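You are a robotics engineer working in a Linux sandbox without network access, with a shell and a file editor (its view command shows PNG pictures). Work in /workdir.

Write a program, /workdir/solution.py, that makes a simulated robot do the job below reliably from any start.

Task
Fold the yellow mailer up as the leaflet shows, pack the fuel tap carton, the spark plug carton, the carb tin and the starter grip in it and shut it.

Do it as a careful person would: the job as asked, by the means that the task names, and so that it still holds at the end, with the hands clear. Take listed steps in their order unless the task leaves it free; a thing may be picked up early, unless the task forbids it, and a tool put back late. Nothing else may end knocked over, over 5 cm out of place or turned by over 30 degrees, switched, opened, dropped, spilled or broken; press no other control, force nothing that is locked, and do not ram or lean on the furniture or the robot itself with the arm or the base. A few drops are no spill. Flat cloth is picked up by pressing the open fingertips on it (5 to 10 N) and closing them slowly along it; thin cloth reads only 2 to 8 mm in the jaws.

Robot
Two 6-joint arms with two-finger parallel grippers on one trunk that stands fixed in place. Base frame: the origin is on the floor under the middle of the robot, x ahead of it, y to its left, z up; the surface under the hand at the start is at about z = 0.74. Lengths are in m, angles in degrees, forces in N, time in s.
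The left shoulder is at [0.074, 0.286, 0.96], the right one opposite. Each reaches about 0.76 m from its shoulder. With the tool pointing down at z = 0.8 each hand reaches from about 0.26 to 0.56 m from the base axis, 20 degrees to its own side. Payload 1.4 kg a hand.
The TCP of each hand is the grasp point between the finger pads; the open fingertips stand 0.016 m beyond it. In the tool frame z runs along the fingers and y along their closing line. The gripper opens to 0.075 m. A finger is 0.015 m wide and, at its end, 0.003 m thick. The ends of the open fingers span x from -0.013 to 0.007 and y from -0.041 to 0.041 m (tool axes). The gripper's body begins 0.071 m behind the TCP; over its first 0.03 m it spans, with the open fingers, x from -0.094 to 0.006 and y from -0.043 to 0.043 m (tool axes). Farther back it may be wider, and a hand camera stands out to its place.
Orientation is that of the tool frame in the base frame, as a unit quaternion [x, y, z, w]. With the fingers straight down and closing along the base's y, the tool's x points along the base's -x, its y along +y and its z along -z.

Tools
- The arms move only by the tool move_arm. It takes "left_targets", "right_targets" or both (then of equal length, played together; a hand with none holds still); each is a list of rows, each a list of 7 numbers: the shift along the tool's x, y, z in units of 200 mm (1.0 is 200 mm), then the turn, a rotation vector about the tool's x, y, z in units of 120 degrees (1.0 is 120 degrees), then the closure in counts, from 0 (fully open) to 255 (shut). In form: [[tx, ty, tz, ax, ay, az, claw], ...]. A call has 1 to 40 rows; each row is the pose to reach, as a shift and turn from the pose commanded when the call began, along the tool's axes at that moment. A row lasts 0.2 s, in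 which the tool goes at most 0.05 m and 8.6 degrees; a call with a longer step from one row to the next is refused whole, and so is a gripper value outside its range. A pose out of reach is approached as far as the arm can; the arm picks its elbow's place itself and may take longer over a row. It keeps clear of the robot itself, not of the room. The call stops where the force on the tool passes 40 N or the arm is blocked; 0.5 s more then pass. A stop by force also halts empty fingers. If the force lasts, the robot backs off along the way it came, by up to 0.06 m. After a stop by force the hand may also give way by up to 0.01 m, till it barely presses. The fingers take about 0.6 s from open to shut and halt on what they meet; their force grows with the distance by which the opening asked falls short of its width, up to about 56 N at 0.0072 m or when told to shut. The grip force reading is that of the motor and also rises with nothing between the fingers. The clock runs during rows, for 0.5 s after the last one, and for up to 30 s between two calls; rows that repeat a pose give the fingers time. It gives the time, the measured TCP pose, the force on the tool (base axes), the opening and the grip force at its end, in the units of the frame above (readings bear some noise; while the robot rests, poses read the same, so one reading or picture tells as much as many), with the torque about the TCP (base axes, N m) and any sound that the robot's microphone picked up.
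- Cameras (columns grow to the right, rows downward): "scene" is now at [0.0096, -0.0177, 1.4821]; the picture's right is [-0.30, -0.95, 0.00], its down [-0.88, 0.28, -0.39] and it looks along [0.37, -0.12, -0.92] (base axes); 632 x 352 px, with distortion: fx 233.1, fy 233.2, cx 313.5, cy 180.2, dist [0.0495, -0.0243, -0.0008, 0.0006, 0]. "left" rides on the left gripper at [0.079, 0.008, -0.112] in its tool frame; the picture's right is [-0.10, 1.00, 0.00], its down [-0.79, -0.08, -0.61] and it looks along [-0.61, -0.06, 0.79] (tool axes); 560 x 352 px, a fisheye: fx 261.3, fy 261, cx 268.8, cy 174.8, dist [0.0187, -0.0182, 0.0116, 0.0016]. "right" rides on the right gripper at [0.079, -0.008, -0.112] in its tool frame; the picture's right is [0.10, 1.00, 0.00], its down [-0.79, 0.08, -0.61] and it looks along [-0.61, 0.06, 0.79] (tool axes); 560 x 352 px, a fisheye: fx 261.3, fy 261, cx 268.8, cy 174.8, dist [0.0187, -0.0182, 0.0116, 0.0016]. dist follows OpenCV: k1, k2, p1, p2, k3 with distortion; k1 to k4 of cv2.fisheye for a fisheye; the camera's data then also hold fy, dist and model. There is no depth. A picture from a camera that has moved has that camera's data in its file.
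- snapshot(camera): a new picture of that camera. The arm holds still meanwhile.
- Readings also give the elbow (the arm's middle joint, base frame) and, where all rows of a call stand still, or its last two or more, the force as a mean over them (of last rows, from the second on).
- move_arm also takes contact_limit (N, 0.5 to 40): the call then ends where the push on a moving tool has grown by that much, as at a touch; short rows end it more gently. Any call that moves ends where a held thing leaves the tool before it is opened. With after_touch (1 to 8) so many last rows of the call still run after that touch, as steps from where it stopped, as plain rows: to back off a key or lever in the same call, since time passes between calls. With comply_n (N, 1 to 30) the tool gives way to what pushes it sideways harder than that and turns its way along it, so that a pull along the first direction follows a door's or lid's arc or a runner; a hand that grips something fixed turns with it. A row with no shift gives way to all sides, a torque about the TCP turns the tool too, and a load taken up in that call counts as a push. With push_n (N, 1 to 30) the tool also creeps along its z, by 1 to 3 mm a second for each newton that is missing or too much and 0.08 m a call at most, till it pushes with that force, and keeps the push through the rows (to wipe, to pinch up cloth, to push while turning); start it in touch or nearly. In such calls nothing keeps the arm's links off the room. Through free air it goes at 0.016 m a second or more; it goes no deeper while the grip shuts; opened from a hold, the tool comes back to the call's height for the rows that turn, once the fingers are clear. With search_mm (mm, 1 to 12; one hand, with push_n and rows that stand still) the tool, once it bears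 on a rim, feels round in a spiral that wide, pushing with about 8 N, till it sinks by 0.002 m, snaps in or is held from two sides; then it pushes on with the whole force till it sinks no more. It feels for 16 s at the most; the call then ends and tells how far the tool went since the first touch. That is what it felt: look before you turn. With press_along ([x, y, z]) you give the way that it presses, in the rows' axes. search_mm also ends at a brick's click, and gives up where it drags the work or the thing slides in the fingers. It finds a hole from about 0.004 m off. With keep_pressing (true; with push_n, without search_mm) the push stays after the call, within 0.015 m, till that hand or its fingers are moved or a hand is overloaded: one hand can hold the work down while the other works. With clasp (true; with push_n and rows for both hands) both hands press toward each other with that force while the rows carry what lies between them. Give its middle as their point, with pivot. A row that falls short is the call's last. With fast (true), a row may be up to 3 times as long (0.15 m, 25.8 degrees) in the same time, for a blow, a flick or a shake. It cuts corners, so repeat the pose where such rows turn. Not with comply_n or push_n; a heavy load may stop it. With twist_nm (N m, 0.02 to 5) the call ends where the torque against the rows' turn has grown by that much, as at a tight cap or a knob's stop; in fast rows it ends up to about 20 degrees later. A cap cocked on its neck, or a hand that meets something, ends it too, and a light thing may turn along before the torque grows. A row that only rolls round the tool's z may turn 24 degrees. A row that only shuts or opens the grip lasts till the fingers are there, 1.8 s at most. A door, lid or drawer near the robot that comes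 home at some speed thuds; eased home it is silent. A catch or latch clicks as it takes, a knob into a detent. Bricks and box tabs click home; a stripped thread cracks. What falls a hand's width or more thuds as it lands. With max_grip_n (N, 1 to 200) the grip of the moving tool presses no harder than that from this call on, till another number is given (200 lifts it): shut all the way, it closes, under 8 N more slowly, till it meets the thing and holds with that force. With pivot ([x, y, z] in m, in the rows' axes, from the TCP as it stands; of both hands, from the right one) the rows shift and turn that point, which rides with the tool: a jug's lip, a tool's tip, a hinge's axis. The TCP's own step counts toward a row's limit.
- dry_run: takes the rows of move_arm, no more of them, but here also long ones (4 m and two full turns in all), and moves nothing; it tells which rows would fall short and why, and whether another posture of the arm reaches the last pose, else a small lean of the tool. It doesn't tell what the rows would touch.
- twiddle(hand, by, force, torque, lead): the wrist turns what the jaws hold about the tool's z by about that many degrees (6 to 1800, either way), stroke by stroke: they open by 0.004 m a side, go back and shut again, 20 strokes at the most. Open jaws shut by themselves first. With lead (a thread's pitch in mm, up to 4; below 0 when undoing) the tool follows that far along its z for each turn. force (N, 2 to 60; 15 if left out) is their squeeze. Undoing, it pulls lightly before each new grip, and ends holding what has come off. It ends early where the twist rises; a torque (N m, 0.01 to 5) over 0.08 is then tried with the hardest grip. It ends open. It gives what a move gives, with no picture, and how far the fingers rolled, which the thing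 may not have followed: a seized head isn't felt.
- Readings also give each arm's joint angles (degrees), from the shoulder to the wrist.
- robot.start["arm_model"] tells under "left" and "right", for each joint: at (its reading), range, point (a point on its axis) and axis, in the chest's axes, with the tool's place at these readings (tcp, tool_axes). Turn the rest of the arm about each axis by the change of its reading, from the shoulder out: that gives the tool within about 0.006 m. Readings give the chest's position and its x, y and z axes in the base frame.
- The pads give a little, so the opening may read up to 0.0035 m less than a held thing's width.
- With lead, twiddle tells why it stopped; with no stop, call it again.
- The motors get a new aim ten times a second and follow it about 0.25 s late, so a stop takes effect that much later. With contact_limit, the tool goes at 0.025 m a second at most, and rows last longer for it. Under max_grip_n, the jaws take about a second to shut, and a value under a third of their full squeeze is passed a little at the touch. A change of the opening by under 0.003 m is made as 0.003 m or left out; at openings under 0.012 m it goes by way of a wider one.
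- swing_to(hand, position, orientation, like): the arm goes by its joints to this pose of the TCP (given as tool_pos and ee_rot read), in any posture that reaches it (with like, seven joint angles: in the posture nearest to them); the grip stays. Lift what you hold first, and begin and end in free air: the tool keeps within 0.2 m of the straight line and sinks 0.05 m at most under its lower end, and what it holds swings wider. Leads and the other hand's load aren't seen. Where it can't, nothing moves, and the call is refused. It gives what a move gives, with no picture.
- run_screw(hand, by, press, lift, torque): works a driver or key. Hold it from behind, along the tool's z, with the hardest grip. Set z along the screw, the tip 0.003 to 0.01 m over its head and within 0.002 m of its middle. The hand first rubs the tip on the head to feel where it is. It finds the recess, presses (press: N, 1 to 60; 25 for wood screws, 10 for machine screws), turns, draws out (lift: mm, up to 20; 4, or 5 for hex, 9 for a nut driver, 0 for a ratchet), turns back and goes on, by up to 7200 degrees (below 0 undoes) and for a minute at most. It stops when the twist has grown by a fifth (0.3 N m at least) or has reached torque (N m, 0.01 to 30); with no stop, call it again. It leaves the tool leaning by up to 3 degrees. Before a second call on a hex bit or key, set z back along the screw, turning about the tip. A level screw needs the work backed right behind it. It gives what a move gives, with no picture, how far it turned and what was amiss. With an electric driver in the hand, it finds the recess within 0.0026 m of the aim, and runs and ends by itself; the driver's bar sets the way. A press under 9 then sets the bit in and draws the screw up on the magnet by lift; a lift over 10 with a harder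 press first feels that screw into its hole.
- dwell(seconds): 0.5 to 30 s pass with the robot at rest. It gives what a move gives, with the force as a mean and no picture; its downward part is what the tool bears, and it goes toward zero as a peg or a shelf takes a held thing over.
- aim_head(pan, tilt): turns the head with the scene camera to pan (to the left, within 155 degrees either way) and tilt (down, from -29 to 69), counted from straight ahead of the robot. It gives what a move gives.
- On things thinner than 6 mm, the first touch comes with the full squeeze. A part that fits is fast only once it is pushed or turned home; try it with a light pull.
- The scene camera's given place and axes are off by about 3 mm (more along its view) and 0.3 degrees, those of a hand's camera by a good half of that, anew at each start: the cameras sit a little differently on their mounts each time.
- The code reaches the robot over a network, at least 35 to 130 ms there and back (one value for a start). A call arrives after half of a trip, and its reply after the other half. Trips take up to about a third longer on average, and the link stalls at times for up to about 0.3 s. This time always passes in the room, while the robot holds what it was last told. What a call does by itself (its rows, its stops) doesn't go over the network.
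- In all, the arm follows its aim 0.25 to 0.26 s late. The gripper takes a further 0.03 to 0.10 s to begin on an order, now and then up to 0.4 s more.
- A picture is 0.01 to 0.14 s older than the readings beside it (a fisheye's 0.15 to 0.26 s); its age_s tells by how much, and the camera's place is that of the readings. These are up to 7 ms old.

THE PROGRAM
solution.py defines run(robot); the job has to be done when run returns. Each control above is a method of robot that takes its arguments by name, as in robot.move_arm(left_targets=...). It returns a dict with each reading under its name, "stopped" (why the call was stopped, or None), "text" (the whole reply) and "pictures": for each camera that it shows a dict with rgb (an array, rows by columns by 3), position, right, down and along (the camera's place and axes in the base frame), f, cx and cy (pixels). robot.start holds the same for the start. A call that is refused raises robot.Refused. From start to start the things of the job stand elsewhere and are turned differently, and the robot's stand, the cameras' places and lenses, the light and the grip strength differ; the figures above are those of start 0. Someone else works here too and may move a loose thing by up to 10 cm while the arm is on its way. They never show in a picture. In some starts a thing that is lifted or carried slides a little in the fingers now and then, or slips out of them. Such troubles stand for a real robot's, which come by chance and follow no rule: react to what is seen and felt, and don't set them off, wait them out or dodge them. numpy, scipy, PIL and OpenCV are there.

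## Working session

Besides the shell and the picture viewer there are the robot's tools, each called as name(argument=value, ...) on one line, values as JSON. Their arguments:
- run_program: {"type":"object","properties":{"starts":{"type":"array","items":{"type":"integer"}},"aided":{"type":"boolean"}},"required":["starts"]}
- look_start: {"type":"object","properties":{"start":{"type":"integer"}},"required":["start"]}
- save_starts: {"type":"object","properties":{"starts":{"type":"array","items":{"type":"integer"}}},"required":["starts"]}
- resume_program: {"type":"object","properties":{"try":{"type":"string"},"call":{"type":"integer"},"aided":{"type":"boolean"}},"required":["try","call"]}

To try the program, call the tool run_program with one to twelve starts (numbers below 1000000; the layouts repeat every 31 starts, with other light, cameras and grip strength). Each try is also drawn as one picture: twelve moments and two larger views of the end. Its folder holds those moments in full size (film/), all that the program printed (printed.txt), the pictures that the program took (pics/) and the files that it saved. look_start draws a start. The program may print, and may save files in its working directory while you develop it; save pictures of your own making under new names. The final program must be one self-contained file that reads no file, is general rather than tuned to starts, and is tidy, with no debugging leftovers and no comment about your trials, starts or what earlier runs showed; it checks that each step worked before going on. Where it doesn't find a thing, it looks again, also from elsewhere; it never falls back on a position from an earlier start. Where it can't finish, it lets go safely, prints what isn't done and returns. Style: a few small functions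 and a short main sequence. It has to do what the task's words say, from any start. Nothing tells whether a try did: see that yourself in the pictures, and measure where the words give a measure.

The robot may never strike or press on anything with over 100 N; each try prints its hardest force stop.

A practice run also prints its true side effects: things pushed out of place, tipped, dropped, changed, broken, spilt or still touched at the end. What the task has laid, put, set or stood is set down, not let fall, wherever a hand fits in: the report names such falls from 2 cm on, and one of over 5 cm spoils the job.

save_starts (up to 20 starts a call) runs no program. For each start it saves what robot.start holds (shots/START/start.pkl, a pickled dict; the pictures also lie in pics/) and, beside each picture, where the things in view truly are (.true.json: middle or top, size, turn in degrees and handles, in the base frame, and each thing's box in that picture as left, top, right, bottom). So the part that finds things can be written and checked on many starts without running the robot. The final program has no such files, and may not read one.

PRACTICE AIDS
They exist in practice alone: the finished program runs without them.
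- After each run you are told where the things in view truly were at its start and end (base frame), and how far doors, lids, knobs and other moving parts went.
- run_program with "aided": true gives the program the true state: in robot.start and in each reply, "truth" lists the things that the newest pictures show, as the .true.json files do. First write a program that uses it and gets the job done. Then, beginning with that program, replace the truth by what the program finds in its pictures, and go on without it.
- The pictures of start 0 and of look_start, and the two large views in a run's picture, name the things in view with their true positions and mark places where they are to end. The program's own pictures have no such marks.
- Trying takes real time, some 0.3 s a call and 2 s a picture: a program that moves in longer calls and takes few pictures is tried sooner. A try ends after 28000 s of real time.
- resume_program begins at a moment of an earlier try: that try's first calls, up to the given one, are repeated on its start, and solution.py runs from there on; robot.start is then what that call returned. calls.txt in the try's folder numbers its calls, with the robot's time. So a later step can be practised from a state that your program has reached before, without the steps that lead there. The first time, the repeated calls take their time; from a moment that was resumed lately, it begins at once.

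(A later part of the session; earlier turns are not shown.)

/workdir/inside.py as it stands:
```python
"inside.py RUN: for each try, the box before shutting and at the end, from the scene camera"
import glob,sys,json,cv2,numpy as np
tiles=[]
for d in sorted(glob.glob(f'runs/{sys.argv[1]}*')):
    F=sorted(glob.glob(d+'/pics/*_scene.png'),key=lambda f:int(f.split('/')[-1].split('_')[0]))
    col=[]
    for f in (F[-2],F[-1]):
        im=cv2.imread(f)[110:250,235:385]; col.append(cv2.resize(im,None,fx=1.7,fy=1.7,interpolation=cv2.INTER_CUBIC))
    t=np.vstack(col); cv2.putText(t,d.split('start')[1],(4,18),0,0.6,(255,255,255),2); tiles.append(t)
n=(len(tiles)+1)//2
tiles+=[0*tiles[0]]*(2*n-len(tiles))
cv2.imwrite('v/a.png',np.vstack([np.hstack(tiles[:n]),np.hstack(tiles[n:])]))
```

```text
start 4041: the program ran to its end; ended at 1368 s after 674 calls; force stops 0; side effects: none; picture: runs/096_start4041/film.png
truly, at the start (base frame, m): yellow mailer middle [0.345, 0.024, 0.741], turned -77.0 degrees; fuel tap carton middle [0.437, -0.342, 0.751], turned -16.0 degrees; yellow mailer inside top [0.349, 0.025, 0.743], turned -77.0 degrees; spark plug carton middle [0.505, 0.365, 0.751], turned -81.0 degrees; carb tin middle [0.587, -0.229, 0.749], turned 9.0 degrees; starter grip middle [0.351, 0.366, 0.749], turned -139.0 degrees; yellow mailer left outer wall middle [0.315, 0.16, 0.741], turned to 0.0 degrees (shut 90.0, open 0.0); yellow mailer right front ear middle [0.281, -0.129, 0.741], turned to -0.0 degrees (shut 90.0, open 0.0); yellow mailer right outer wall middle [0.376, -0.113, 0.741], turned to 0.0 degrees (shut 90.0, open 0.0); yellow mailer left wall top middle [0.307, 0.194, 0.741], turned to 0.0 degrees (shut 90.0, open 0.0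); yellow mailer right wall top middle [0.384, -0.147, 0.741], turned to 0.0 degrees (shut 90.0, open 0.0); yellow mailer left front ear middle [0.221, 0.134, 0.741], turned to -0.0 degrees (shut 90.0, open 0.0); yellow mailer right inner wall middle [0.392, -0.18, 0.741], turned to 0.0 degrees (shut 90.0, open 0.0); yellow mailer left inner wall middle [0.299, 0.228, 0.741], turned to 0.0 degrees (shut 90.0, open 0.0); yellow mailer left back ear middle [0.41, 0.177, 0.741], turned to 0.0 degrees (shut 90.0, open 0.0); yellow mailer front wall middle [0.25, 0.002, 0.741], turned to 0.0 degrees (shut 90.0, open 0.0)
truly, at the end (base frame, m): yellow mailer left wall top middle [0.415, 0.099, 0.805], turned to 81.2 degrees (shut 90.0, open 0.0); yellow mailer right wall top middle [0.424, -0.111, 0.805], turned to 81.4 degrees (shut 90.0, open 0.0); yellow mailer left outer wall middle [0.415, 0.102, 0.773], turned to 89.6 degrees (shut 90.0, open 0.0); yellow mailer left lid wing middle [0.415, 0.088, 0.779], turned to 98.0 degrees (shut 90.0, open 0.0); yellow mailer left inner wall middle [0.415, 0.095, 0.775], turned to 98.0 degrees (shut 90.0, open 0.0); yellow mailer right outer wall middle [0.424, -0.114, 0.773], turned to 89.6 degrees (shut 90.0, open 0.0); yellow mailer right lid wing middle [0.423, -0.101, 0.779], turned to 95.4 degrees (shut 90.0, open 0.0); yellow mailer right inner wall middle [0.424, -0.107, 0.774], turned to 97.9 degrees (shut 90.0, open 0.0); yellow mailer lid middle [0.42, -0.006, 0.802], turned to 91.0 degrees (shut 90.0, open 0.0); yellow mailer back wall middle [0.485, -0.003, 0.773], turned to 91.1 degrees (shut 90.0, open 0.0); yellow mailer front wall middle [0.353, -0.009, 0.773], turned to 89.3 degrees (shut 90.0, open 0.0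); mailer leaflet middle [0.756, -0.36, 0.873], turned -82.0 degrees
truly, parts that move: yellow mailer left outer wall turns from 90 (shut) to 0 (open) degrees: 0 at the start, -5.4 to 90.5 on the way, 89.6 at the end; yellow mailer right front ear turns from 90 (shut) to 0 (open) degrees: -0 at the start, -0 to 171.6 on the way, 89.6 at the end; yellow mailer right outer wall turns from 90 (shut) to 0 (open) degrees: 0 at the start, 0 to 90.8 on the way, 89.6 at the end; yellow mailer left wall top turns from 90 (shut) to 0 (open) degrees: 0 at the start, -0.2 to 99.3 on the way, 81.2 at the end; yellow mailer right wall top turns from 90 (shut) to 0 (open) degrees: 0 at the start, -0.6 to 99.2 on the way, 81.4 at the end; yellow mailer left front ear turns from 90 (shut) to 0 (open) degrees: -0 at the start, -0 to 171.3 on the way, 89.6 at the end; yellow mailer right inner wall turns from 90 (shut) to 0 (open) degrees: 0 at the start, 0 to 111.6 on the way, 97.9 at the end; yellow mailer left inner wall turns from 90 (shut) to 0 (open) degrees: 0 at the start, 0 to 110.5 on the way, 98 at the end
the fuel tap carton slipped out of the fingers
the spark plug carton slipped out of the fingers
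The mailer is folded, packed and shut.

start 4043: the program ran to its end; ended at 1264 s after 599 calls; force stops 0; side effects: none; picture: runs/096_start4043/film.png
truly, at the start (base frame, m): yellow mailer middle [0.281, 0.028, 0.741], turned -96.0 degrees; fuel tap carton middle [0.289, -0.314, 0.751], turned -173.0 degrees; yellow mailer inside top [0.285, 0.028, 0.743], turned -96.0 degrees; spark plug carton middle [0.277, 0.352, 0.751], turned 123.0 degrees; carb tin middle [0.452, -0.195, 0.749], turned 143.0 degrees; starter grip middle [0.424, 0.349, 0.749], turned -23.0 degrees; yellow mailer right outer wall middle [0.265, -0.111, 0.741], turned to 0.0 degrees (shut 90.0, open 0.0); yellow mailer right wall top middle [0.261, -0.146, 0.741], turned to 0.0 degrees (shut 90.0, open 0.0); yellow mailer right front ear middle [0.17, -0.095, 0.741], turned to -0.0 degrees (shut 90.0, open 0.0); yellow mailer front wall middle [0.183, 0.039, 0.741], turned to 0.0 degrees (shut 90.0, open 0.0); yellow mailer right back ear middle [0.362, -0.116, 0.741], turned to 0.0 degrees (shut 90.0, open 0.0); yellow mailer back wall middle [0.378, 0.017, 0.741], turned to -0.0 degrees (shut 90.0, open 0.0); yellow mailer right inner wall middle [0.258, -0.18, 0.741], turned to 0.0 degrees (shut 90.0, open 0.0); yellow mailer left outer wall middle [0.296, 0.167, 0.741], turned to 0.0 degrees (shut 90.0, open 0.0); yellow mailer left wall top middle [0.3, 0.202, 0.741], turned to 0.0 degrees (shut 90.0, open 0.0); yellow mailer left inner wall middle [0.304, 0.236, 0.741], turned to 0.0 degrees (shut 90.0, open 0.0)
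truly, at the end (base frame, m): yellow mailer right wall top middle [0.396, -0.052, 0.805], turned to 84.6 degrees (shut 90.0, open 0.0); yellow mailer left wall top middle [0.4, 0.158, 0.805], turned to 82.4 degrees (shut 90.0, open 0.0); yellow mailer right outer wall middle [0.396, -0.056, 0.773], turned to 89.6 degrees (shut 90.0, open 0.0); yellow mailer right lid wing middle [0.396, -0.041, 0.779], turned to 97.4 degrees (shut 90.0, open 0.0); yellow mailer right inner wall middle [0.396, -0.049, 0.774], turned to 94.7 degrees (shut 90.0, open 0.0); yellow mailer left outer wall middle [0.4, 0.161, 0.773], turned to 89.6 degrees (shut 90.0, open 0.0); yellow mailer left lid wing middle [0.4, 0.147, 0.779], turned to 95.8 degrees (shut 90.0, open 0.0); yellow mailer left inner wall middle [0.4, 0.154, 0.774], turned to 96.9 degrees (shut 90.0, open 0.0); yellow mailer lid middle [0.398, 0.053, 0.802], turned to 91.0 degrees (shut 90.0, open 0.0); yellow mailer back wall middle [0.464, 0.051, 0.773], turned to 91.0 degrees (shut 90.0, open 0.0); yellow mailer front wall middle [0.331, 0.054, 0.773], turned to 89.4 degrees (shut 90.0, open 0.0); mailer leaflet middle [0.668, -0.186, 0.873], turned -108.0 degrees
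truly, parts that move: yellow mailer right outer wall turns from 90 (shut) to 0 (open) degrees: 0 at the start, 0 to 91 on the way, 89.6 at the end; yellow mailer right wall top turns from 90 (shut) to 0 (open) degrees: 0 at the start, -0.7 to 98.3 on the way, 84.6 at the end; yellow mailer right front ear turns from 90 (shut) to 0 (open) degrees: -0 at the start, -0 to 172 on the way, 89.6 at the end; yellow mailer front wall turns from 90 (shut) to 0 (open) degrees: 0 at the start, 0 to 92 on the way, 89.4 at the end; yellow mailer right back ear turns from 90 (shut) to 0 (open) degrees: 0 at the start, -17.5 to 152.6 on the way, 89.6 at the end; yellow mailer back wall turns from 90 (shut) to 0 (open) degrees: -0 at the start, -6.6 to 143.7 on the way, 91 at the end; yellow mailer right inner wall turns from 90 (shut) to 0 (open) degrees: 0 at the start, 0 to 111.2 on the way, 94.7 at the end; yellow mailer left outer wall turns from 90 (shut) to 0 (open) degrees: 0 at the start, -5.8 to 90.4 on the way, 89.6 at the end
The mailer is folded, packed and shut.

start 4045: the program ran to its end; ended at 1226 s after 572 calls; force stops 0; side effects: none; picture: runs/096_start4045/film.png
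truly, at the start (base frame, m): yellow mailer middle [0.39, -0.007, 0.741], turned -73.0 degrees; fuel tap carton middle [0.405, -0.303, 0.751], turned -86.0 degrees; yellow mailer inside top [0.393, -0.006, 0.743], turned -73.0 degrees; spark plug carton middle [0.525, 0.305, 0.751], turned -111.0 degrees; carb tin middle [0.601, -0.168, 0.749], turned 131.0 degrees; starter grip middle [0.295, 0.336, 0.749], turned 158.0 degrees; yellow mailer left wall top middle [0.338, 0.16, 0.741], turned to 0.0 degrees (shut 90.0, open 0.0); yellow mailer left inner wall middle [0.328, 0.193, 0.741], turned to 0.0 degrees (shut 90.0, open 0.0); yellow mailer left outer wall middle [0.348, 0.127, 0.741], turned to 0.0 degrees (shut 90.0, open 0.0); yellow mailer left back ear middle [0.442, 0.151, 0.741], turned to 0.0 degrees (shut 90.0, open 0.0); yellow mailer left front ear middle [0.257, 0.093, 0.741], turned to -0.0 degrees (shut 90.0, open 0.0); yellow mailer right front ear middle [0.337, -0.164, 0.741], turned to -0.0 degrees (shut 90.0, open 0.0); yellow mailer left lid wing middle [0.541, 0.166, 0.741], turned to 0.0 degrees (shut 90.0, open 0.0); yellow mailer back wall middle [0.483, 0.022, 0.741], turned to -0.0 degrees (shut 90.0, open 0.0); yellow mailer front wall middle [0.296, -0.036, 0.741], turned to 0.0 degrees (shut 90.0, open 0.0); yellow mailer right outer wall middle [0.431, -0.141, 0.741], turned to 0.0 degrees (shut 90.0, open 0.0)
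truly, at the end (base frame, m): yellow mailer right wall top middle [0.415, -0.108, 0.805], turned to 84.9 degrees (shut 90.0, open 0.0); yellow mailer left wall top middle [0.414, 0.103, 0.805], turned to 81.3 degrees (shut 90.0, open 0.0); yellow mailer right outer wall middle [0.415, -0.111, 0.773], turned to 89.6 degrees (shut 90.0, open 0.0); yellow mailer right lid wing middle [0.415, -0.097, 0.779], turned to 96.1 degrees (shut 90.0, open 0.0); yellow mailer right inner wall middle [0.415, -0.104, 0.774], turned to 94.4 degrees (shut 90.0, open 0.0); yellow mailer left outer wall middle [0.413, 0.106, 0.773], turned to 89.6 degrees (shut 90.0, open 0.0); yellow mailer left lid wing middle [0.413, 0.091, 0.779], turned to 98.5 degrees (shut 90.0, open 0.0); yellow mailer left inner wall middle [0.414, 0.099, 0.774], turned to 98.0 degrees (shut 90.0, open 0.0); yellow mailer lid middle [0.415, -0.003, 0.802], turned to 90.9 degrees (shut 90.0, open 0.0); yellow mailer back wall middle [0.48, -0.002, 0.773], turned to 91.2 degrees (shut 90.0, open 0.0); yellow mailer front wall middle [0.348, -0.003, 0.773], turned to 89.2 degrees (shut 90.0, open 0.0); mailer leaflet middle [0.792, -0.34, 0.873], turned -95.0 degrees
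truly, parts that move: yellow mailer left wall top turns from 90 (shut) to 0 (open) degrees: 0 at the start, -0.2 to 99.3 on the way, 81.3 at the end; yellow mailer left inner wall turns from 90 (shut) to 0 (open) degrees: 0 at the start, 0 to 107.7 on the way, 98 at the end; yellow mailer left outer wall turns from 90 (shut) to 0 (open) degrees: 0 at the start, -5.2 to 90.5 on the way, 89.6 at the end; yellow mailer left back ear turns from 90 (shut) to 0 (open) degrees: 0 at the start, -31.2 to 156.9 on the way, 89.6 at the end; yellow mailer left front ear turns from 90 (shut) to 0 (open) degrees: -0 at the start, -0 to 169.3 on the way, 89.6 at the end; yellow mailer right front ear turns from 90 (shut) to 0 (open) degrees: -0 at the start, -0 to 172 on the way, 89.6 at the end; yellow mailer left lid wing turns from 90 (shut) to 0 (open) degrees: 0 at the start, -15.9 to 170.5 on the way, 98.5 at the end; yellow mailer back wall turns from 90 (shut) to 0 (open) degrees: -0 at the start, -5.9 to 148.7 on the way, 91.2 at the end
The mailer is folded, packed and shut.

start 4046: the program ran to its end; ended at 1234 s after 571 calls; force stops 0; side effects: none; picture: runs/096_start4046/film.png
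truly, at the start (base frame, m): yellow mailer middle [0.382, -0.143, 0.741], turned -74.0 degrees; fuel tap carton middle [0.272, -0.47, 0.751], turned -111.0 degrees; yellow mailer inside top [0.386, -0.142, 0.743], turned -74.0 degrees; spark plug carton middle [0.36, 0.24, 0.751], turned -40.0 degrees; carb tin middle [0.392, -0.434, 0.749], turned -80.0 degrees; starter grip middle [0.432, 0.11, 0.749], turned 92.0 degrees; yellow mailer left inner wall middle [0.323, 0.057, 0.741], turned to 0.0 degrees (shut 90.0, open 0.0); yellow mailer left wall top middle [0.333, 0.024, 0.741], turned to 0.0 degrees (shut 90.0, open 0.0); yellow mailer left front ear middle [0.251, -0.041, 0.741], turned to -0.0 degrees (shut 90.0, open 0.0); yellow mailer left outer wall middle [0.343, -0.009, 0.741], turned to 0.0 degrees (shut 90.0, open 0.0); yellow mailer right front ear middle [0.327, -0.3, 0.741], turned to -0.0 degrees (shut 90.0, open 0.0); yellow mailer left back ear middle [0.437, 0.013, 0.741], turned to 0.0 degrees (shut 90.0, open 0.0); yellow mailer front wall middle [0.288, -0.171, 0.741], turned to 0.0 degrees (shut 90.0, open 0.0); yellow mailer right outer wall middle [0.421, -0.278, 0.741], turned to 0.0 degrees (shut 90.0, open 0.0); yellow mailer right wall top middle [0.431, -0.311, 0.741], turned to 0.0 degrees (shut 90.0, open 0.0); yellow mailer right inner wall middle [0.44, -0.344, 0.741], turned to 0.0 degrees (shut 90.0, open 0.0)
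truly, at the end (base frame, m): yellow mailer left wall top middle [0.41, 0.12, 0.805], turned to 81.5 degrees (shut 90.0, open 0.0); yellow mailer right wall top middle [0.417, -0.091, 0.805], turned to 83.2 degrees (shut 90.0, open 0.0); yellow mailer left outer wall middle [0.41, 0.123, 0.773], turned to 89.6 degrees (shut 90.0, open 0.0); yellow mailer left lid wing middle [0.41, 0.108, 0.779], turned to 97.7 degrees (shut 90.0, open 0.0); yellow mailer left inner wall middle [0.41, 0.116, 0.774], turned to 97.7 degrees (shut 90.0, open 0.0); yellow mailer right outer wall middle [0.417, -0.094, 0.773], turned to 89.6 degrees (shut 90.0, open 0.0); yellow mailer right lid wing middle [0.416, -0.08, 0.779], turned to 95.9 degrees (shut 90.0, open 0.0); yellow mailer right inner wall middle [0.417, -0.087, 0.774], turned to 96.1 degrees (shut 90.0, open 0.0); yellow mailer lid middle [0.414, 0.014, 0.802], turned to 90.9 degrees (shut 90.0, open 0.0); yellow mailer back wall middle [0.479, 0.017, 0.773], turned to 91.1 degrees (shut 90.0, open 0.0); yellow mailer front wall middle [0.346, 0.012, 0.773], turned to 89.2 degrees (shut 90.0, open 0.0); mailer leaflet middle [0.623, -0.522, 0.873], turned -88.0 degrees
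truly, parts that move: yellow mailer left inner wall turns from 90 (shut) to 0 (open) degrees: 0 at the start, 0 to 107.9 on the way, 97.7 at the end; yellow mailer left wall top turns from 90 (shut) to 0 (open) degrees: 0 at the start, -0.2 to 99.2 on the way, 81.5 at the end; yellow mailer left front ear turns from 90 (shut) to 0 (open) degrees: -0 at the start, -0 to 167.9 on the way, 89.6 at the end; yellow mailer left outer wall turns from 90 (shut) to 0 (open) degrees: 0 at the start, -4.8 to 90.5 on the way, 89.6 at the end; yellow mailer right front ear turns from 90 (shut) to 0 (open) degrees: -0 at the start, -0 to 172 on the way, 89.6 at the end; yellow mailer left back ear turns from 90 (shut) to 0 (open) degrees: 0 at the start, -23.7 to 154.4 on the way, 89.6 at the end; yellow mailer front wall turns from 90 (shut) to 0 (open) degrees: 0 at the start, 0 to 92 on the way, 89.2 at the end; yellow mailer right outer wall turns from 90 (shut) to 0 (open) degrees: 0 at the start, 0 to 90.8 on the way, 89.6 at the end
The mailer is folded, packed and shut.

start 4049: the program ran to its end; ended at 1330 s after 608 calls; force stops 0; side effects: none; picture: runs/096_start4049/film.png
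truly, at the start (base frame, m): yellow mailer middle [0.472, 0.033, 0.741], turned -174.0 degrees; fuel tap carton middle [0.406, -0.299, 0.751], turned -30.0 degrees; yellow mailer inside top [0.472, 0.029, 0.743], turned -174.0 degrees; spark plug carton middle [0.381, 0.291, 0.751], turned -65.0 degrees; carb tin middle [0.28, -0.299, 0.749], turned -102.0 degrees; starter grip middle [0.283, 0.228, 0.749], turned -112.0 degrees; yellow mailer right back ear middle [0.349, -0.078, 0.741], turned to 0.0 degrees (shut 90.0, open 0.0); yellow mailer right lid wing middle [0.374, -0.175, 0.741], turned to 0.0 degrees (shut 90.0, open 0.0); yellow mailer right front ear middle [0.327, 0.114, 0.741], turned to -0.0 degrees (shut 90.0, open 0.0); yellow mailer right wall top middle [0.298, 0.014, 0.741], turned to 0.0 degrees (shut 90.0, open 0.0); yellow mailer right outer wall middle [0.333, 0.018, 0.741], turned to 0.0 degrees (shut 90.0, open 0.0); yellow mailer right inner wall middle [0.264, 0.01, 0.741], turned to 0.0 degrees (shut 90.0, open 0.0); yellow mailer back wall middle [0.483, -0.064, 0.741], turned to -0.0 degrees (shut 90.0, open 0.0); yellow mailer lid middle [0.494, -0.16, 0.741], turned to 0.0 degrees (shut 90.0, open 0.0); yellow mailer front wall middle [0.461, 0.131, 0.741], turned to 0.0 degrees (shut 90.0, open 0.0); yellow mailer tuck flap middle [0.504, -0.252, 0.741], turned to -0.0 degrees (shut 90.0, open 0.0)
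truly, at the end (base frame, m): yellow mailer left wall top middle [0.417, 0.102, 0.805], turned to 82.6 degrees (shut 90.0, open 0.0); yellow mailer right wall top middle [0.423, -0.108, 0.805], turned to 84.2 degrees (shut 90.0, open 0.0); yellow mailer left lid wing middle [0.417, 0.092, 0.779], turned to 93.9 degrees (shut 90.0, open 0.0); yellow mailer left outer wall middle [0.417, 0.105, 0.773], turned to 89.6 degrees (shut 90.0, open 0.0); yellow mailer left inner wall middle [0.417, 0.098, 0.774], turned to 96.6 degrees (shut 90.0, open 0.0); yellow mailer right outer wall middle [0.423, -0.112, 0.773], turned to 89.6 degrees (shut 90.0, open 0.0); yellow mailer right lid wing middle [0.423, -0.098, 0.779], turned to 95.0 degrees (shut 90.0, open 0.0); yellow mailer right inner wall middle [0.423, -0.105, 0.774], turned to 95.1 degrees (shut 90.0, open 0.0); yellow mailer lid middle [0.42, -0.003, 0.802], turned to 90.9 degrees (shut 90.0, open 0.0); yellow mailer back wall middle [0.486, -0.001, 0.773], turned to 91.1 degrees (shut 90.0, open 0.0); yellow mailer front wall middle [0.353, -0.005, 0.773], turned to 89.2 degrees (shut 90.0, open 0.0); mailer leaflet middle [0.767, -0.318, 0.873], turned -106.0 degrees
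truly, parts that move: yellow mailer right back ear turns from 90 (shut) to 0 (open) degrees: 0 at the start, -21.2 to 155.7 on the way, 89.6 at the end; yellow mailer right lid wing turns from 90 (shut) to 0 (open) degrees: 0 at the start, 0 to 164.3 on the way, 95 at the end; yellow mailer right front ear turns from 90 (shut) to 0 (open) degrees: -0 at the start, -0 to 170.8 on the way, 89.6 at the end; yellow mailer right wall top turns from 90 (shut) to 0 (open) degrees: 0 at the start, -0.6 to 99 on the way, 84.2 at the end; yellow mailer right outer wall turns from 90 (shut) to 0 (open) degrees: 0 at the start, 0 to 90.9 on the way, 89.6 at the end; yellow mailer right inner wall turns from 90 (shut) to 0 (open) degrees: 0 at the start, 0 to 111.2 on the way, 95.1 at the end; yellow mailer back wall turns from 90 (shut) to 0 (open) degrees: -0 at the start, -5.6 to 145.1 on the way, 91.1 at the end; yellow mailer lid turns from 90 (shut) to 0 (open) degrees: 0 at the start, -22 to 90.9 on the way, 90.9 at the end
The mailer is folded, packed and shut.

start 4051: the program ran to its end; ended at 1275 s after 580 calls; force stops 0; side effects: none; picture: runs/096_start4051/film.png
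truly, at the start (base frame, m): yellow mailer middle [0.403, -0.139, 0.741], turned -80.0 degrees; fuel tap carton middle [0.324, -0.492, 0.751], turned 114.0 degrees; yellow mailer inside top [0.407, -0.138, 0.743], turned -80.0 degrees; spark plug carton middle [0.497, 0.282, 0.751], turned -159.0 degrees; carb tin middle [0.407, -0.448, 0.749], turned -174.0 degrees; starter grip middle [0.604, 0.124, 0.749], turned 77.0 degrees; yellow mailer right front ear middle [0.331, -0.288, 0.741], turned to -0.0 degrees (shut 90.0, open 0.0); yellow mailer front wall middle [0.307, -0.156, 0.741], turned to 0.0 degrees (shut 90.0, open 0.0); yellow mailer right outer wall middle [0.427, -0.277, 0.741], turned to 0.0 degrees (shut 90.0, open 0.0); yellow mailer right wall top middle [0.434, -0.311, 0.741], turned to 0.0 degrees (shut 90.0, open 0.0); yellow mailer right inner wall middle [0.439, -0.345, 0.741], turned to 0.0 degrees (shut 90.0, open 0.0); yellow mailer right back ear middle [0.522, -0.255, 0.741], turned to 0.0 degrees (shut 90.0, open 0.0); yellow mailer back wall middle [0.5, -0.122, 0.741], turned to -0.0 degrees (shut 90.0, open 0.0); yellow mailer left front ear middle [0.285, -0.023, 0.741], turned to -0.0 degrees (shut 90.0, open 0.0); yellow mailer left outer wall middle [0.379, -0.001, 0.741], turned to 0.0 degrees (shut 90.0, open 0.0); yellow mailer left wall top middle [0.373, 0.033, 0.741], turned to 0.0 degrees (shut 90.0, open 0.0)
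truly, at the end (base frame, m): yellow mailer left wall top middle [0.414, 0.104, 0.805], turned to 81.3 degrees (shut 90.0, open 0.0); yellow mailer right wall top middle [0.418, -0.106, 0.805], turned to 85.1 degrees (shut 90.0, open 0.0); yellow mailer left outer wall middle [0.414, 0.107, 0.773], turned to 89.6 degrees (shut 90.0, open 0.0); yellow mailer left lid wing middle [0.414, 0.093, 0.779], turned to 96.6 degrees (shut 90.0, open 0.0); yellow mailer left inner wall middle [0.414, 0.1, 0.774], turned to 98.0 degrees (shut 90.0, open 0.0); yellow mailer right outer wall middle [0.418, -0.11, 0.773], turned to 89.6 degrees (shut 90.0, open 0.0); yellow mailer right lid wing middle [0.417, -0.095, 0.779], turned to 97.6 degrees (shut 90.0, open 0.0); yellow mailer right inner wall middle [0.418, -0.102, 0.774], turned to 94.3 degrees (shut 90.0, open 0.0); yellow mailer lid middle [0.416, -0.001, 0.802], turned to 90.9 degrees (shut 90.0, open 0.0); yellow mailer back wall middle [0.482, 0.0, 0.773], turned to 91.1 degrees (shut 90.0, open 0.0); yellow mailer front wall middle [0.349, -0.002, 0.773], turned to 89.2 degrees (shut 90.0, open 0.0)
truly, parts that move: yellow mailer right front ear turns from 90 (shut) to 0 (open) degrees: -0 at the start, -0 to 171.3 on the way, 89.6 at the end; yellow mailer front wall turns from 90 (shut) to 0 (open) degrees: 0 at the start, 0 to 92.1 on the way, 89.2 at the end; yellow mailer right outer wall turns from 90 (shut) to 0 (open) degrees: 0 at the start, -0.1 to 90.8 on the way, 89.6 at the end; yellow mailer right wall top turns from 90 (shut) to 0 (open) degrees: 0 at the start, -0.7 to 99.1 on the way, 85.1 at the end; yellow mailer right inner wall turns from 90 (shut) to 0 (open) degrees: 0 at the start, 0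 to 110.8 on the way, 94.3 at the end; yellow mailer right back ear turns from 90 (shut) to 0 (open) degrees: 0 at the start, -27.8 to 154.1 on the way, 89.6 at the end; yellow mailer back wall turns from 90 (shut) to 0 (open) degrees: -0 at the start, -6.5 to 147.7 on the way, 91.1 at the end; yellow mailer left front ear turns from 90 (shut) to 0 (open) degrees: -0 at the start, -0 to 170.5 on the way, 89.6 at the end
The mailer is folded, packed and shut.
```

```bash
cd /workdir; python3 leaftrack.py 096 | cut -c1-200; python3 inside.py 096
```

```text
096_start4030 (np.int64(384), np.int32(53)) c-005:(0.0, 0.0) last 660
096_start4032 (np.int64(403), np.int32(13)) c-004:(0.0, 0.0) last 600
096_start4033 (np.int64(374), np.int32(19)) c-004:(0.0, 0.0) last 603
096_start4037 (np.int64(369), np.int32(57)) c-005:(0.0, 0.0) last 624
096_start4039 (np.int64(372), np.int32(41)) c-004:(0.0, 0.0) last 625
096_start4040 (np.int64(358), np.int32(23)) c-004:(0.0, 0.0) last 609
096_start4041 (np.int64(369), 12) c-004:(0.0, 0.0) last 710
096_start4043 (np.int64(312), np.int32(47)) c-005:(0.0, 0.0) c132-144:(0.7, -1.0) last 634
096_start4045 (np.int64(353), np.int32(13)) c-004:(0.0, 0.0) last 608
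096_start4046 (np.int64(407), np.int32(64)) c-005:(0.0, 0.0) last 582
096_start4049 (np.int64(351), 12) c-005:(0.0, 0.0) last 644
096_start4051 (np.int64(411), 12) c-004:(0.0, 0.0) last 589
```

View /workdir/v/a.png

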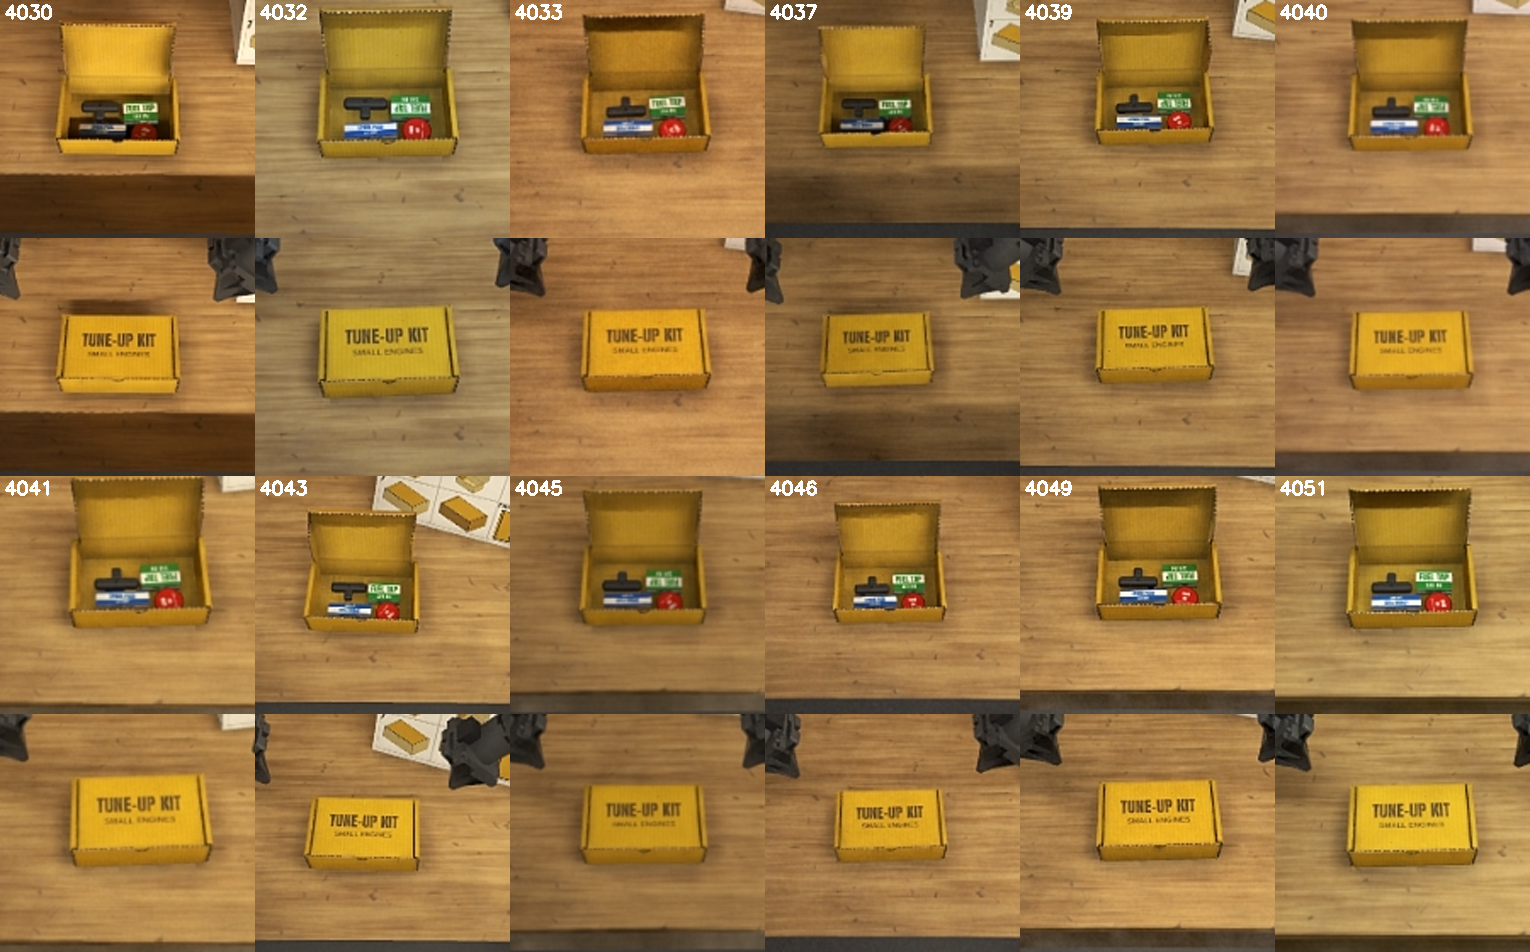

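run_program(starts=[4052,4053,4054,4055,4056,4057,4058,4059,4060,4031,4034,4035])

```text
start 4052: the program ran to its end; ended at 1301 s after 634 calls; force stops 0; side effects: none; picture: runs/097_start4052/film.png
truly, at the start (base frame, m): yellow mailer middle [0.32, -0.084, 0.741], turned -96.0 degrees; fuel tap carton middle [0.437, -0.338, 0.751], turned -12.0 degrees; yellow mailer inside top [0.324, -0.085, 0.743], turned -96.0 degrees; spark plug carton middle [0.326, 0.247, 0.751], turned -114.0 degrees; carb tin middle [0.548, -0.358, 0.749], turned 140.0 degrees; starter grip middle [0.58, 0.151, 0.749], turned -123.0 degrees; yellow mailer left front ear middle [0.239, 0.061, 0.741], turned to -0.0 degrees (shut 90.0, open 0.0); yellow mailer left outer wall middle [0.336, 0.055, 0.741], turned to 0.0 degrees (shut 90.0, open 0.0); yellow mailer left wall top middle [0.34, 0.09, 0.741], turned to 0.0 degrees (shut 90.0, open 0.0); yellow mailer left inner wall middle [0.344, 0.124, 0.741], turned to 0.0 degrees (shut 90.0, open 0.0); yellow mailer front wall middle [0.223, -0.073, 0.741], turned to 0.0 degrees (shut 90.0, open 0.0); yellow mailer right outer wall middle [0.304, -0.223, 0.741], turned to 0.0 degrees (shut 90.0, open 0.0); yellow mailer right front ear middle [0.209, -0.207, 0.741], turned to -0.0 degrees (shut 90.0, open 0.0); yellow mailer right wall top middle [0.301, -0.258, 0.741], turned to 0.0 degrees (shut 90.0, open 0.0); yellow mailer left back ear middle [0.431, 0.039, 0.741], turned to 0.0 degrees (shut 90.0, open 0.0); yellow mailer right back ear middle [0.401, -0.229, 0.741], turned to 0.0 degrees (shut 90.0, open 0.0)
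truly, at the end (base frame, m): yellow mailer left wall top middle [0.417, 0.103, 0.805], turned to 82.4 degrees (shut 90.0, open 0.0); yellow mailer right wall top middle [0.419, -0.107, 0.805], turned to 82.4 degrees (shut 90.0, open 0.0); yellow mailer left outer wall middle [0.417, 0.106, 0.773], turned to 89.6 degrees (shut 90.0, open 0.0); yellow mailer left lid wing middle [0.417, 0.092, 0.779], turned to 95.6 degrees (shut 90.0, open 0.0); yellow mailer right outer wall middle [0.419, -0.111, 0.773], turned to 89.6 degrees (shut 90.0, open 0.0); yellow mailer right lid wing middle [0.419, -0.097, 0.779], turned to 95.8 degrees (shut 90.0, open 0.0); yellow mailer left inner wall middle [0.417, 0.099, 0.774], turned to 96.9 degrees (shut 90.0, open 0.0); yellow mailer right inner wall middle [0.419, -0.104, 0.774], turned to 96.9 degrees (shut 90.0, open 0.0); yellow mailer lid middle [0.418, -0.002, 0.802], turned to 90.9 degrees (shut 90.0, open 0.0); yellow mailer back wall middle [0.484, -0.002, 0.773], turned to 91.1 degrees (shut 90.0, open 0.0); yellow mailer front wall middle [0.351, -0.003, 0.773], turned to 89.3 degrees (shut 90.0, open 0.0); mailer leaflet middle [0.745, -0.42, 0.873], turned -81.0 degrees
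truly, parts that move: yellow mailer left front ear turns from 90 (shut) to 0 (open) degrees: -0 at the start, -0 to 171.8 on the way, 89.6 at the end; yellow mailer left outer wall turns from 90 (shut) to 0 (open) degrees: 0 at the start, -5.1 to 90.4 on the way, 89.6 at the end; yellow mailer left wall top turns from 90 (shut) to 0 (open) degrees: 0 at the start, -0.2 to 99.2 on the way, 82.4 at the end; yellow mailer left inner wall turns from 90 (shut) to 0 (open) degrees: 0 at the start, 0 to 109.1 on the way, 96.9 at the end; yellow mailer front wall turns from 90 (shut) to 0 (open) degrees: 0 at the start, 0 to 92.1 on the way, 89.3 at the end; yellow mailer right outer wall turns from 90 (shut) to 0 (open) degrees: 0 at the start, -0.1 to 90.8 on the way, 89.6 at the end; yellow mailer right front ear turns from 90 (shut) to 0 (open) degrees: -0 at the start, -0 to 172 on the way, 89.6 at the end; yellow mailer right wall top turns from 90 (shut) to 0 (open) degrees: 0 at the start, -0.7 to 99.1 on the way, 82.4 at the end
the spark plug carton slipped out of the fingers
The mailer is folded, packed and shut.

start 4053: the program ran to its end; ended at 1252 s after 584 calls; force stops 0; side effects: none; picture: runs/097_start4053/film.png
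truly, at the start (base frame, m): yellow mailer middle [0.356, -0.014, 0.741], turned -94.0 degrees; fuel tap carton middle [0.324, -0.367, 0.751], turned 76.0 degrees; yellow mailer inside top [0.36, -0.014, 0.743], turned -94.0 degrees; spark plug carton middle [0.386, 0.325, 0.751], turned -69.0 degrees; carb tin middle [0.591, -0.381, 0.749], turned -37.0 degrees; starter grip middle [0.579, 0.271, 0.749], turned -95.0 degrees; yellow mailer left front ear middle [0.269, 0.128, 0.741], turned to -0.0 degrees (shut 90.0, open 0.0); yellow mailer left outer wall middle [0.366, 0.126, 0.741], turned to 0.0 degrees (shut 90.0, open 0.0); yellow mailer left wall top middle [0.369, 0.161, 0.741], turned to 0.0 degrees (shut 90.0, open 0.0); yellow mailer left inner wall middle [0.372, 0.195, 0.741], turned to 0.0 degrees (shut 90.0, open 0.0); yellow mailer front wall middle [0.258, -0.006, 0.741], turned to 0.0 degrees (shut 90.0, open 0.0); yellow mailer left back ear middle [0.462, 0.114, 0.741], turned to 0.0 degrees (shut 90.0, open 0.0); yellow mailer right front ear middle [0.249, -0.141, 0.741], turned to -0.0 degrees (shut 90.0, open 0.0); yellow mailer right outer wall middle [0.345, -0.153, 0.741], turned to 0.0 degrees (shut 90.0, open 0.0); yellow mailer right wall top middle [0.343, -0.188, 0.741], turned to 0.0 degrees (shut 90.0, open 0.0); yellow mailer right inner wall middle [0.34, -0.222, 0.741], turned to 0.0 degrees (shut 90.0, open 0.0)
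truly, at the end (base frame, m): yellow mailer left wall top middle [0.402, 0.101, 0.805], turned to 82.1 degrees (shut 90.0, open 0.0); yellow mailer right wall top middle [0.413, -0.109, 0.805], turned to 84.2 degrees (shut 90.0, open 0.0); yellow mailer left outer wall middle [0.402, 0.105, 0.773], turned to 89.6 degrees (shut 90.0, open 0.0); yellow mailer left lid wing middle [0.402, 0.091, 0.779], turned to 95.3 degrees (shut 90.0, open 0.0); yellow mailer left inner wall middle [0.402, 0.098, 0.774], turned to 97.2 degrees (shut 90.0, open 0.0); yellow mailer right outer wall middle [0.413, -0.112, 0.773], turned to 89.6 degrees (shut 90.0, open 0.0); yellow mailer right lid wing middle [0.412, -0.098, 0.779], turned to 95.4 degrees (shut 90.0, open 0.0); yellow mailer right inner wall middle [0.413, -0.105, 0.774], turned to 95.1 degrees (shut 90.0, open 0.0); yellow mailer lid middle [0.408, -0.004, 0.802], turned to 91.0 degrees (shut 90.0, open 0.0); yellow mailer back wall middle [0.473, 0.0, 0.773], turned to 91.0 degrees (shut 90.0, open 0.0); yellow mailer front wall middle [0.341, -0.007, 0.773], turned to 89.4 degrees (shut 90.0, open 0.0)
truly, parts that move: yellow mailer left front ear turns from 90 (shut) to 0 (open) degrees: -0 at the start, -0 to 170.3 on the way, 89.6 at the end; yellow mailer left outer wall turns from 90 (shut) to 0 (open) degrees: 0 at the start, -5.6 to 90.5 on the way, 89.6 at the end; yellow mailer left wall top turns from 90 (shut) to 0 (open) degrees: 0 at the start, -0.2 to 99.4 on the way, 82.1 at the end; yellow mailer left inner wall turns from 90 (shut) to 0 (open) degrees: 0 at the start, 0 to 109.3 on the way, 97.2 at the end; yellow mailer front wall turns from 90 (shut) to 0 (open) degrees: 0 at the start, 0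 to 92 on the way, 89.4 at the end; yellow mailer left back ear turns from 90 (shut) to 0 (open) degrees: 0 at the start, -27.9 to 154.8 on the way, 89.6 at the end; yellow mailer right front ear turns from 90 (shut) to 0 (open) degrees: -0 at the start, -0 to 170.8 on the way, 89.6 at the end; yellow mailer right outer wall turns from 90 (shut) to 0 (open) degrees: 0 at the start, 0 to 90.7 on the way, 89.6 at the end
The mailer is folded, packed and shut.

start 4054: the program ran to its end; ended at 1307 s after 634 calls; force stops 0; side effects: none; picture: runs/097_start4054/film.png
truly, at the start (base frame, m): yellow mailer middle [0.288, -0.054, 0.741], turned -78.0 degrees; fuel tap carton middle [0.296, -0.425, 0.751], turned -106.0 degrees; yellow mailer inside top [0.292, -0.053, 0.743], turned -78.0 degrees; spark plug carton middle [0.269, 0.253, 0.751], turned -153.0 degrees; carb tin middle [0.379, -0.378, 0.749], turned -65.0 degrees; starter grip middle [0.528, 0.183, 0.749], turned -21.0 degrees; yellow mailer left outer wall middle [0.259, 0.083, 0.741], turned to 0.0 degrees (shut 90.0, open 0.0); yellow mailer left wall top middle [0.252, 0.117, 0.741], turned to 0.0 degrees (shut 90.0, open 0.0); yellow mailer left back ear middle [0.355, 0.098, 0.741], turned to 0.0 degrees (shut 90.0, open 0.0); yellow mailer left front ear middle [0.166, 0.058, 0.741], turned to -0.0 degrees (shut 90.0, open 0.0); yellow mailer back wall middle [0.384, -0.034, 0.741], turned to -0.0 degrees (shut 90.0, open 0.0); yellow mailer left inner wall middle [0.245, 0.151, 0.741], turned to 0.0 degrees (shut 90.0, open 0.0); yellow mailer front wall middle [0.192, -0.074, 0.741], turned to 0.0 degrees (shut 90.0, open 0.0); yellow mailer right outer wall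 middle [0.316, -0.191, 0.741], turned to 0.0 degrees (shut 90.0, open 0.0); yellow mailer right front ear middle [0.22, -0.206, 0.741], turned to -0.0 degrees (shut 90.0, open 0.0); yellow mailer right wall top middle [0.323, -0.225, 0.741], turned to 0.0 degrees (shut 90.0, open 0.0)
truly, at the end (base frame, m): yellow mailer left wall top middle [0.412, 0.119, 0.805], turned to 82.3 degrees (shut 90.0, open 0.0); yellow mailer right wall top middle [0.417, -0.091, 0.805], turned to 82.4 degrees (shut 90.0, open 0.0); yellow mailer left outer wall middle [0.412, 0.122, 0.773], turned to 89.6 degrees (shut 90.0, open 0.0); yellow mailer left lid wing middle [0.412, 0.108, 0.779], turned to 97.2 degrees (shut 90.0, open 0.0); yellow mailer left inner wall middle [0.412, 0.115, 0.774], turned to 97.0 degrees (shut 90.0, open 0.0); yellow mailer right outer wall middle [0.417, -0.095, 0.773], turned to 89.6 degrees (shut 90.0, open 0.0); yellow mailer right lid wing middle [0.416, -0.08, 0.779], turned to 98.4 degrees (shut 90.0, open 0.0); yellow mailer right inner wall middle [0.417, -0.087, 0.774], turned to 96.9 degrees (shut 90.0, open 0.0); yellow mailer lid middle [0.415, 0.014, 0.802], turned to 90.9 degrees (shut 90.0, open 0.0); yellow mailer back wall middle [0.48, 0.015, 0.773], turned to 91.1 degrees (shut 90.0, open 0.0); yellow mailer front wall middle [0.348, 0.012, 0.773], turned to 89.2 degrees (shut 90.0, open 0.0); mailer leaflet middle [0.622, -0.444, 0.873], turned -98.0 degrees
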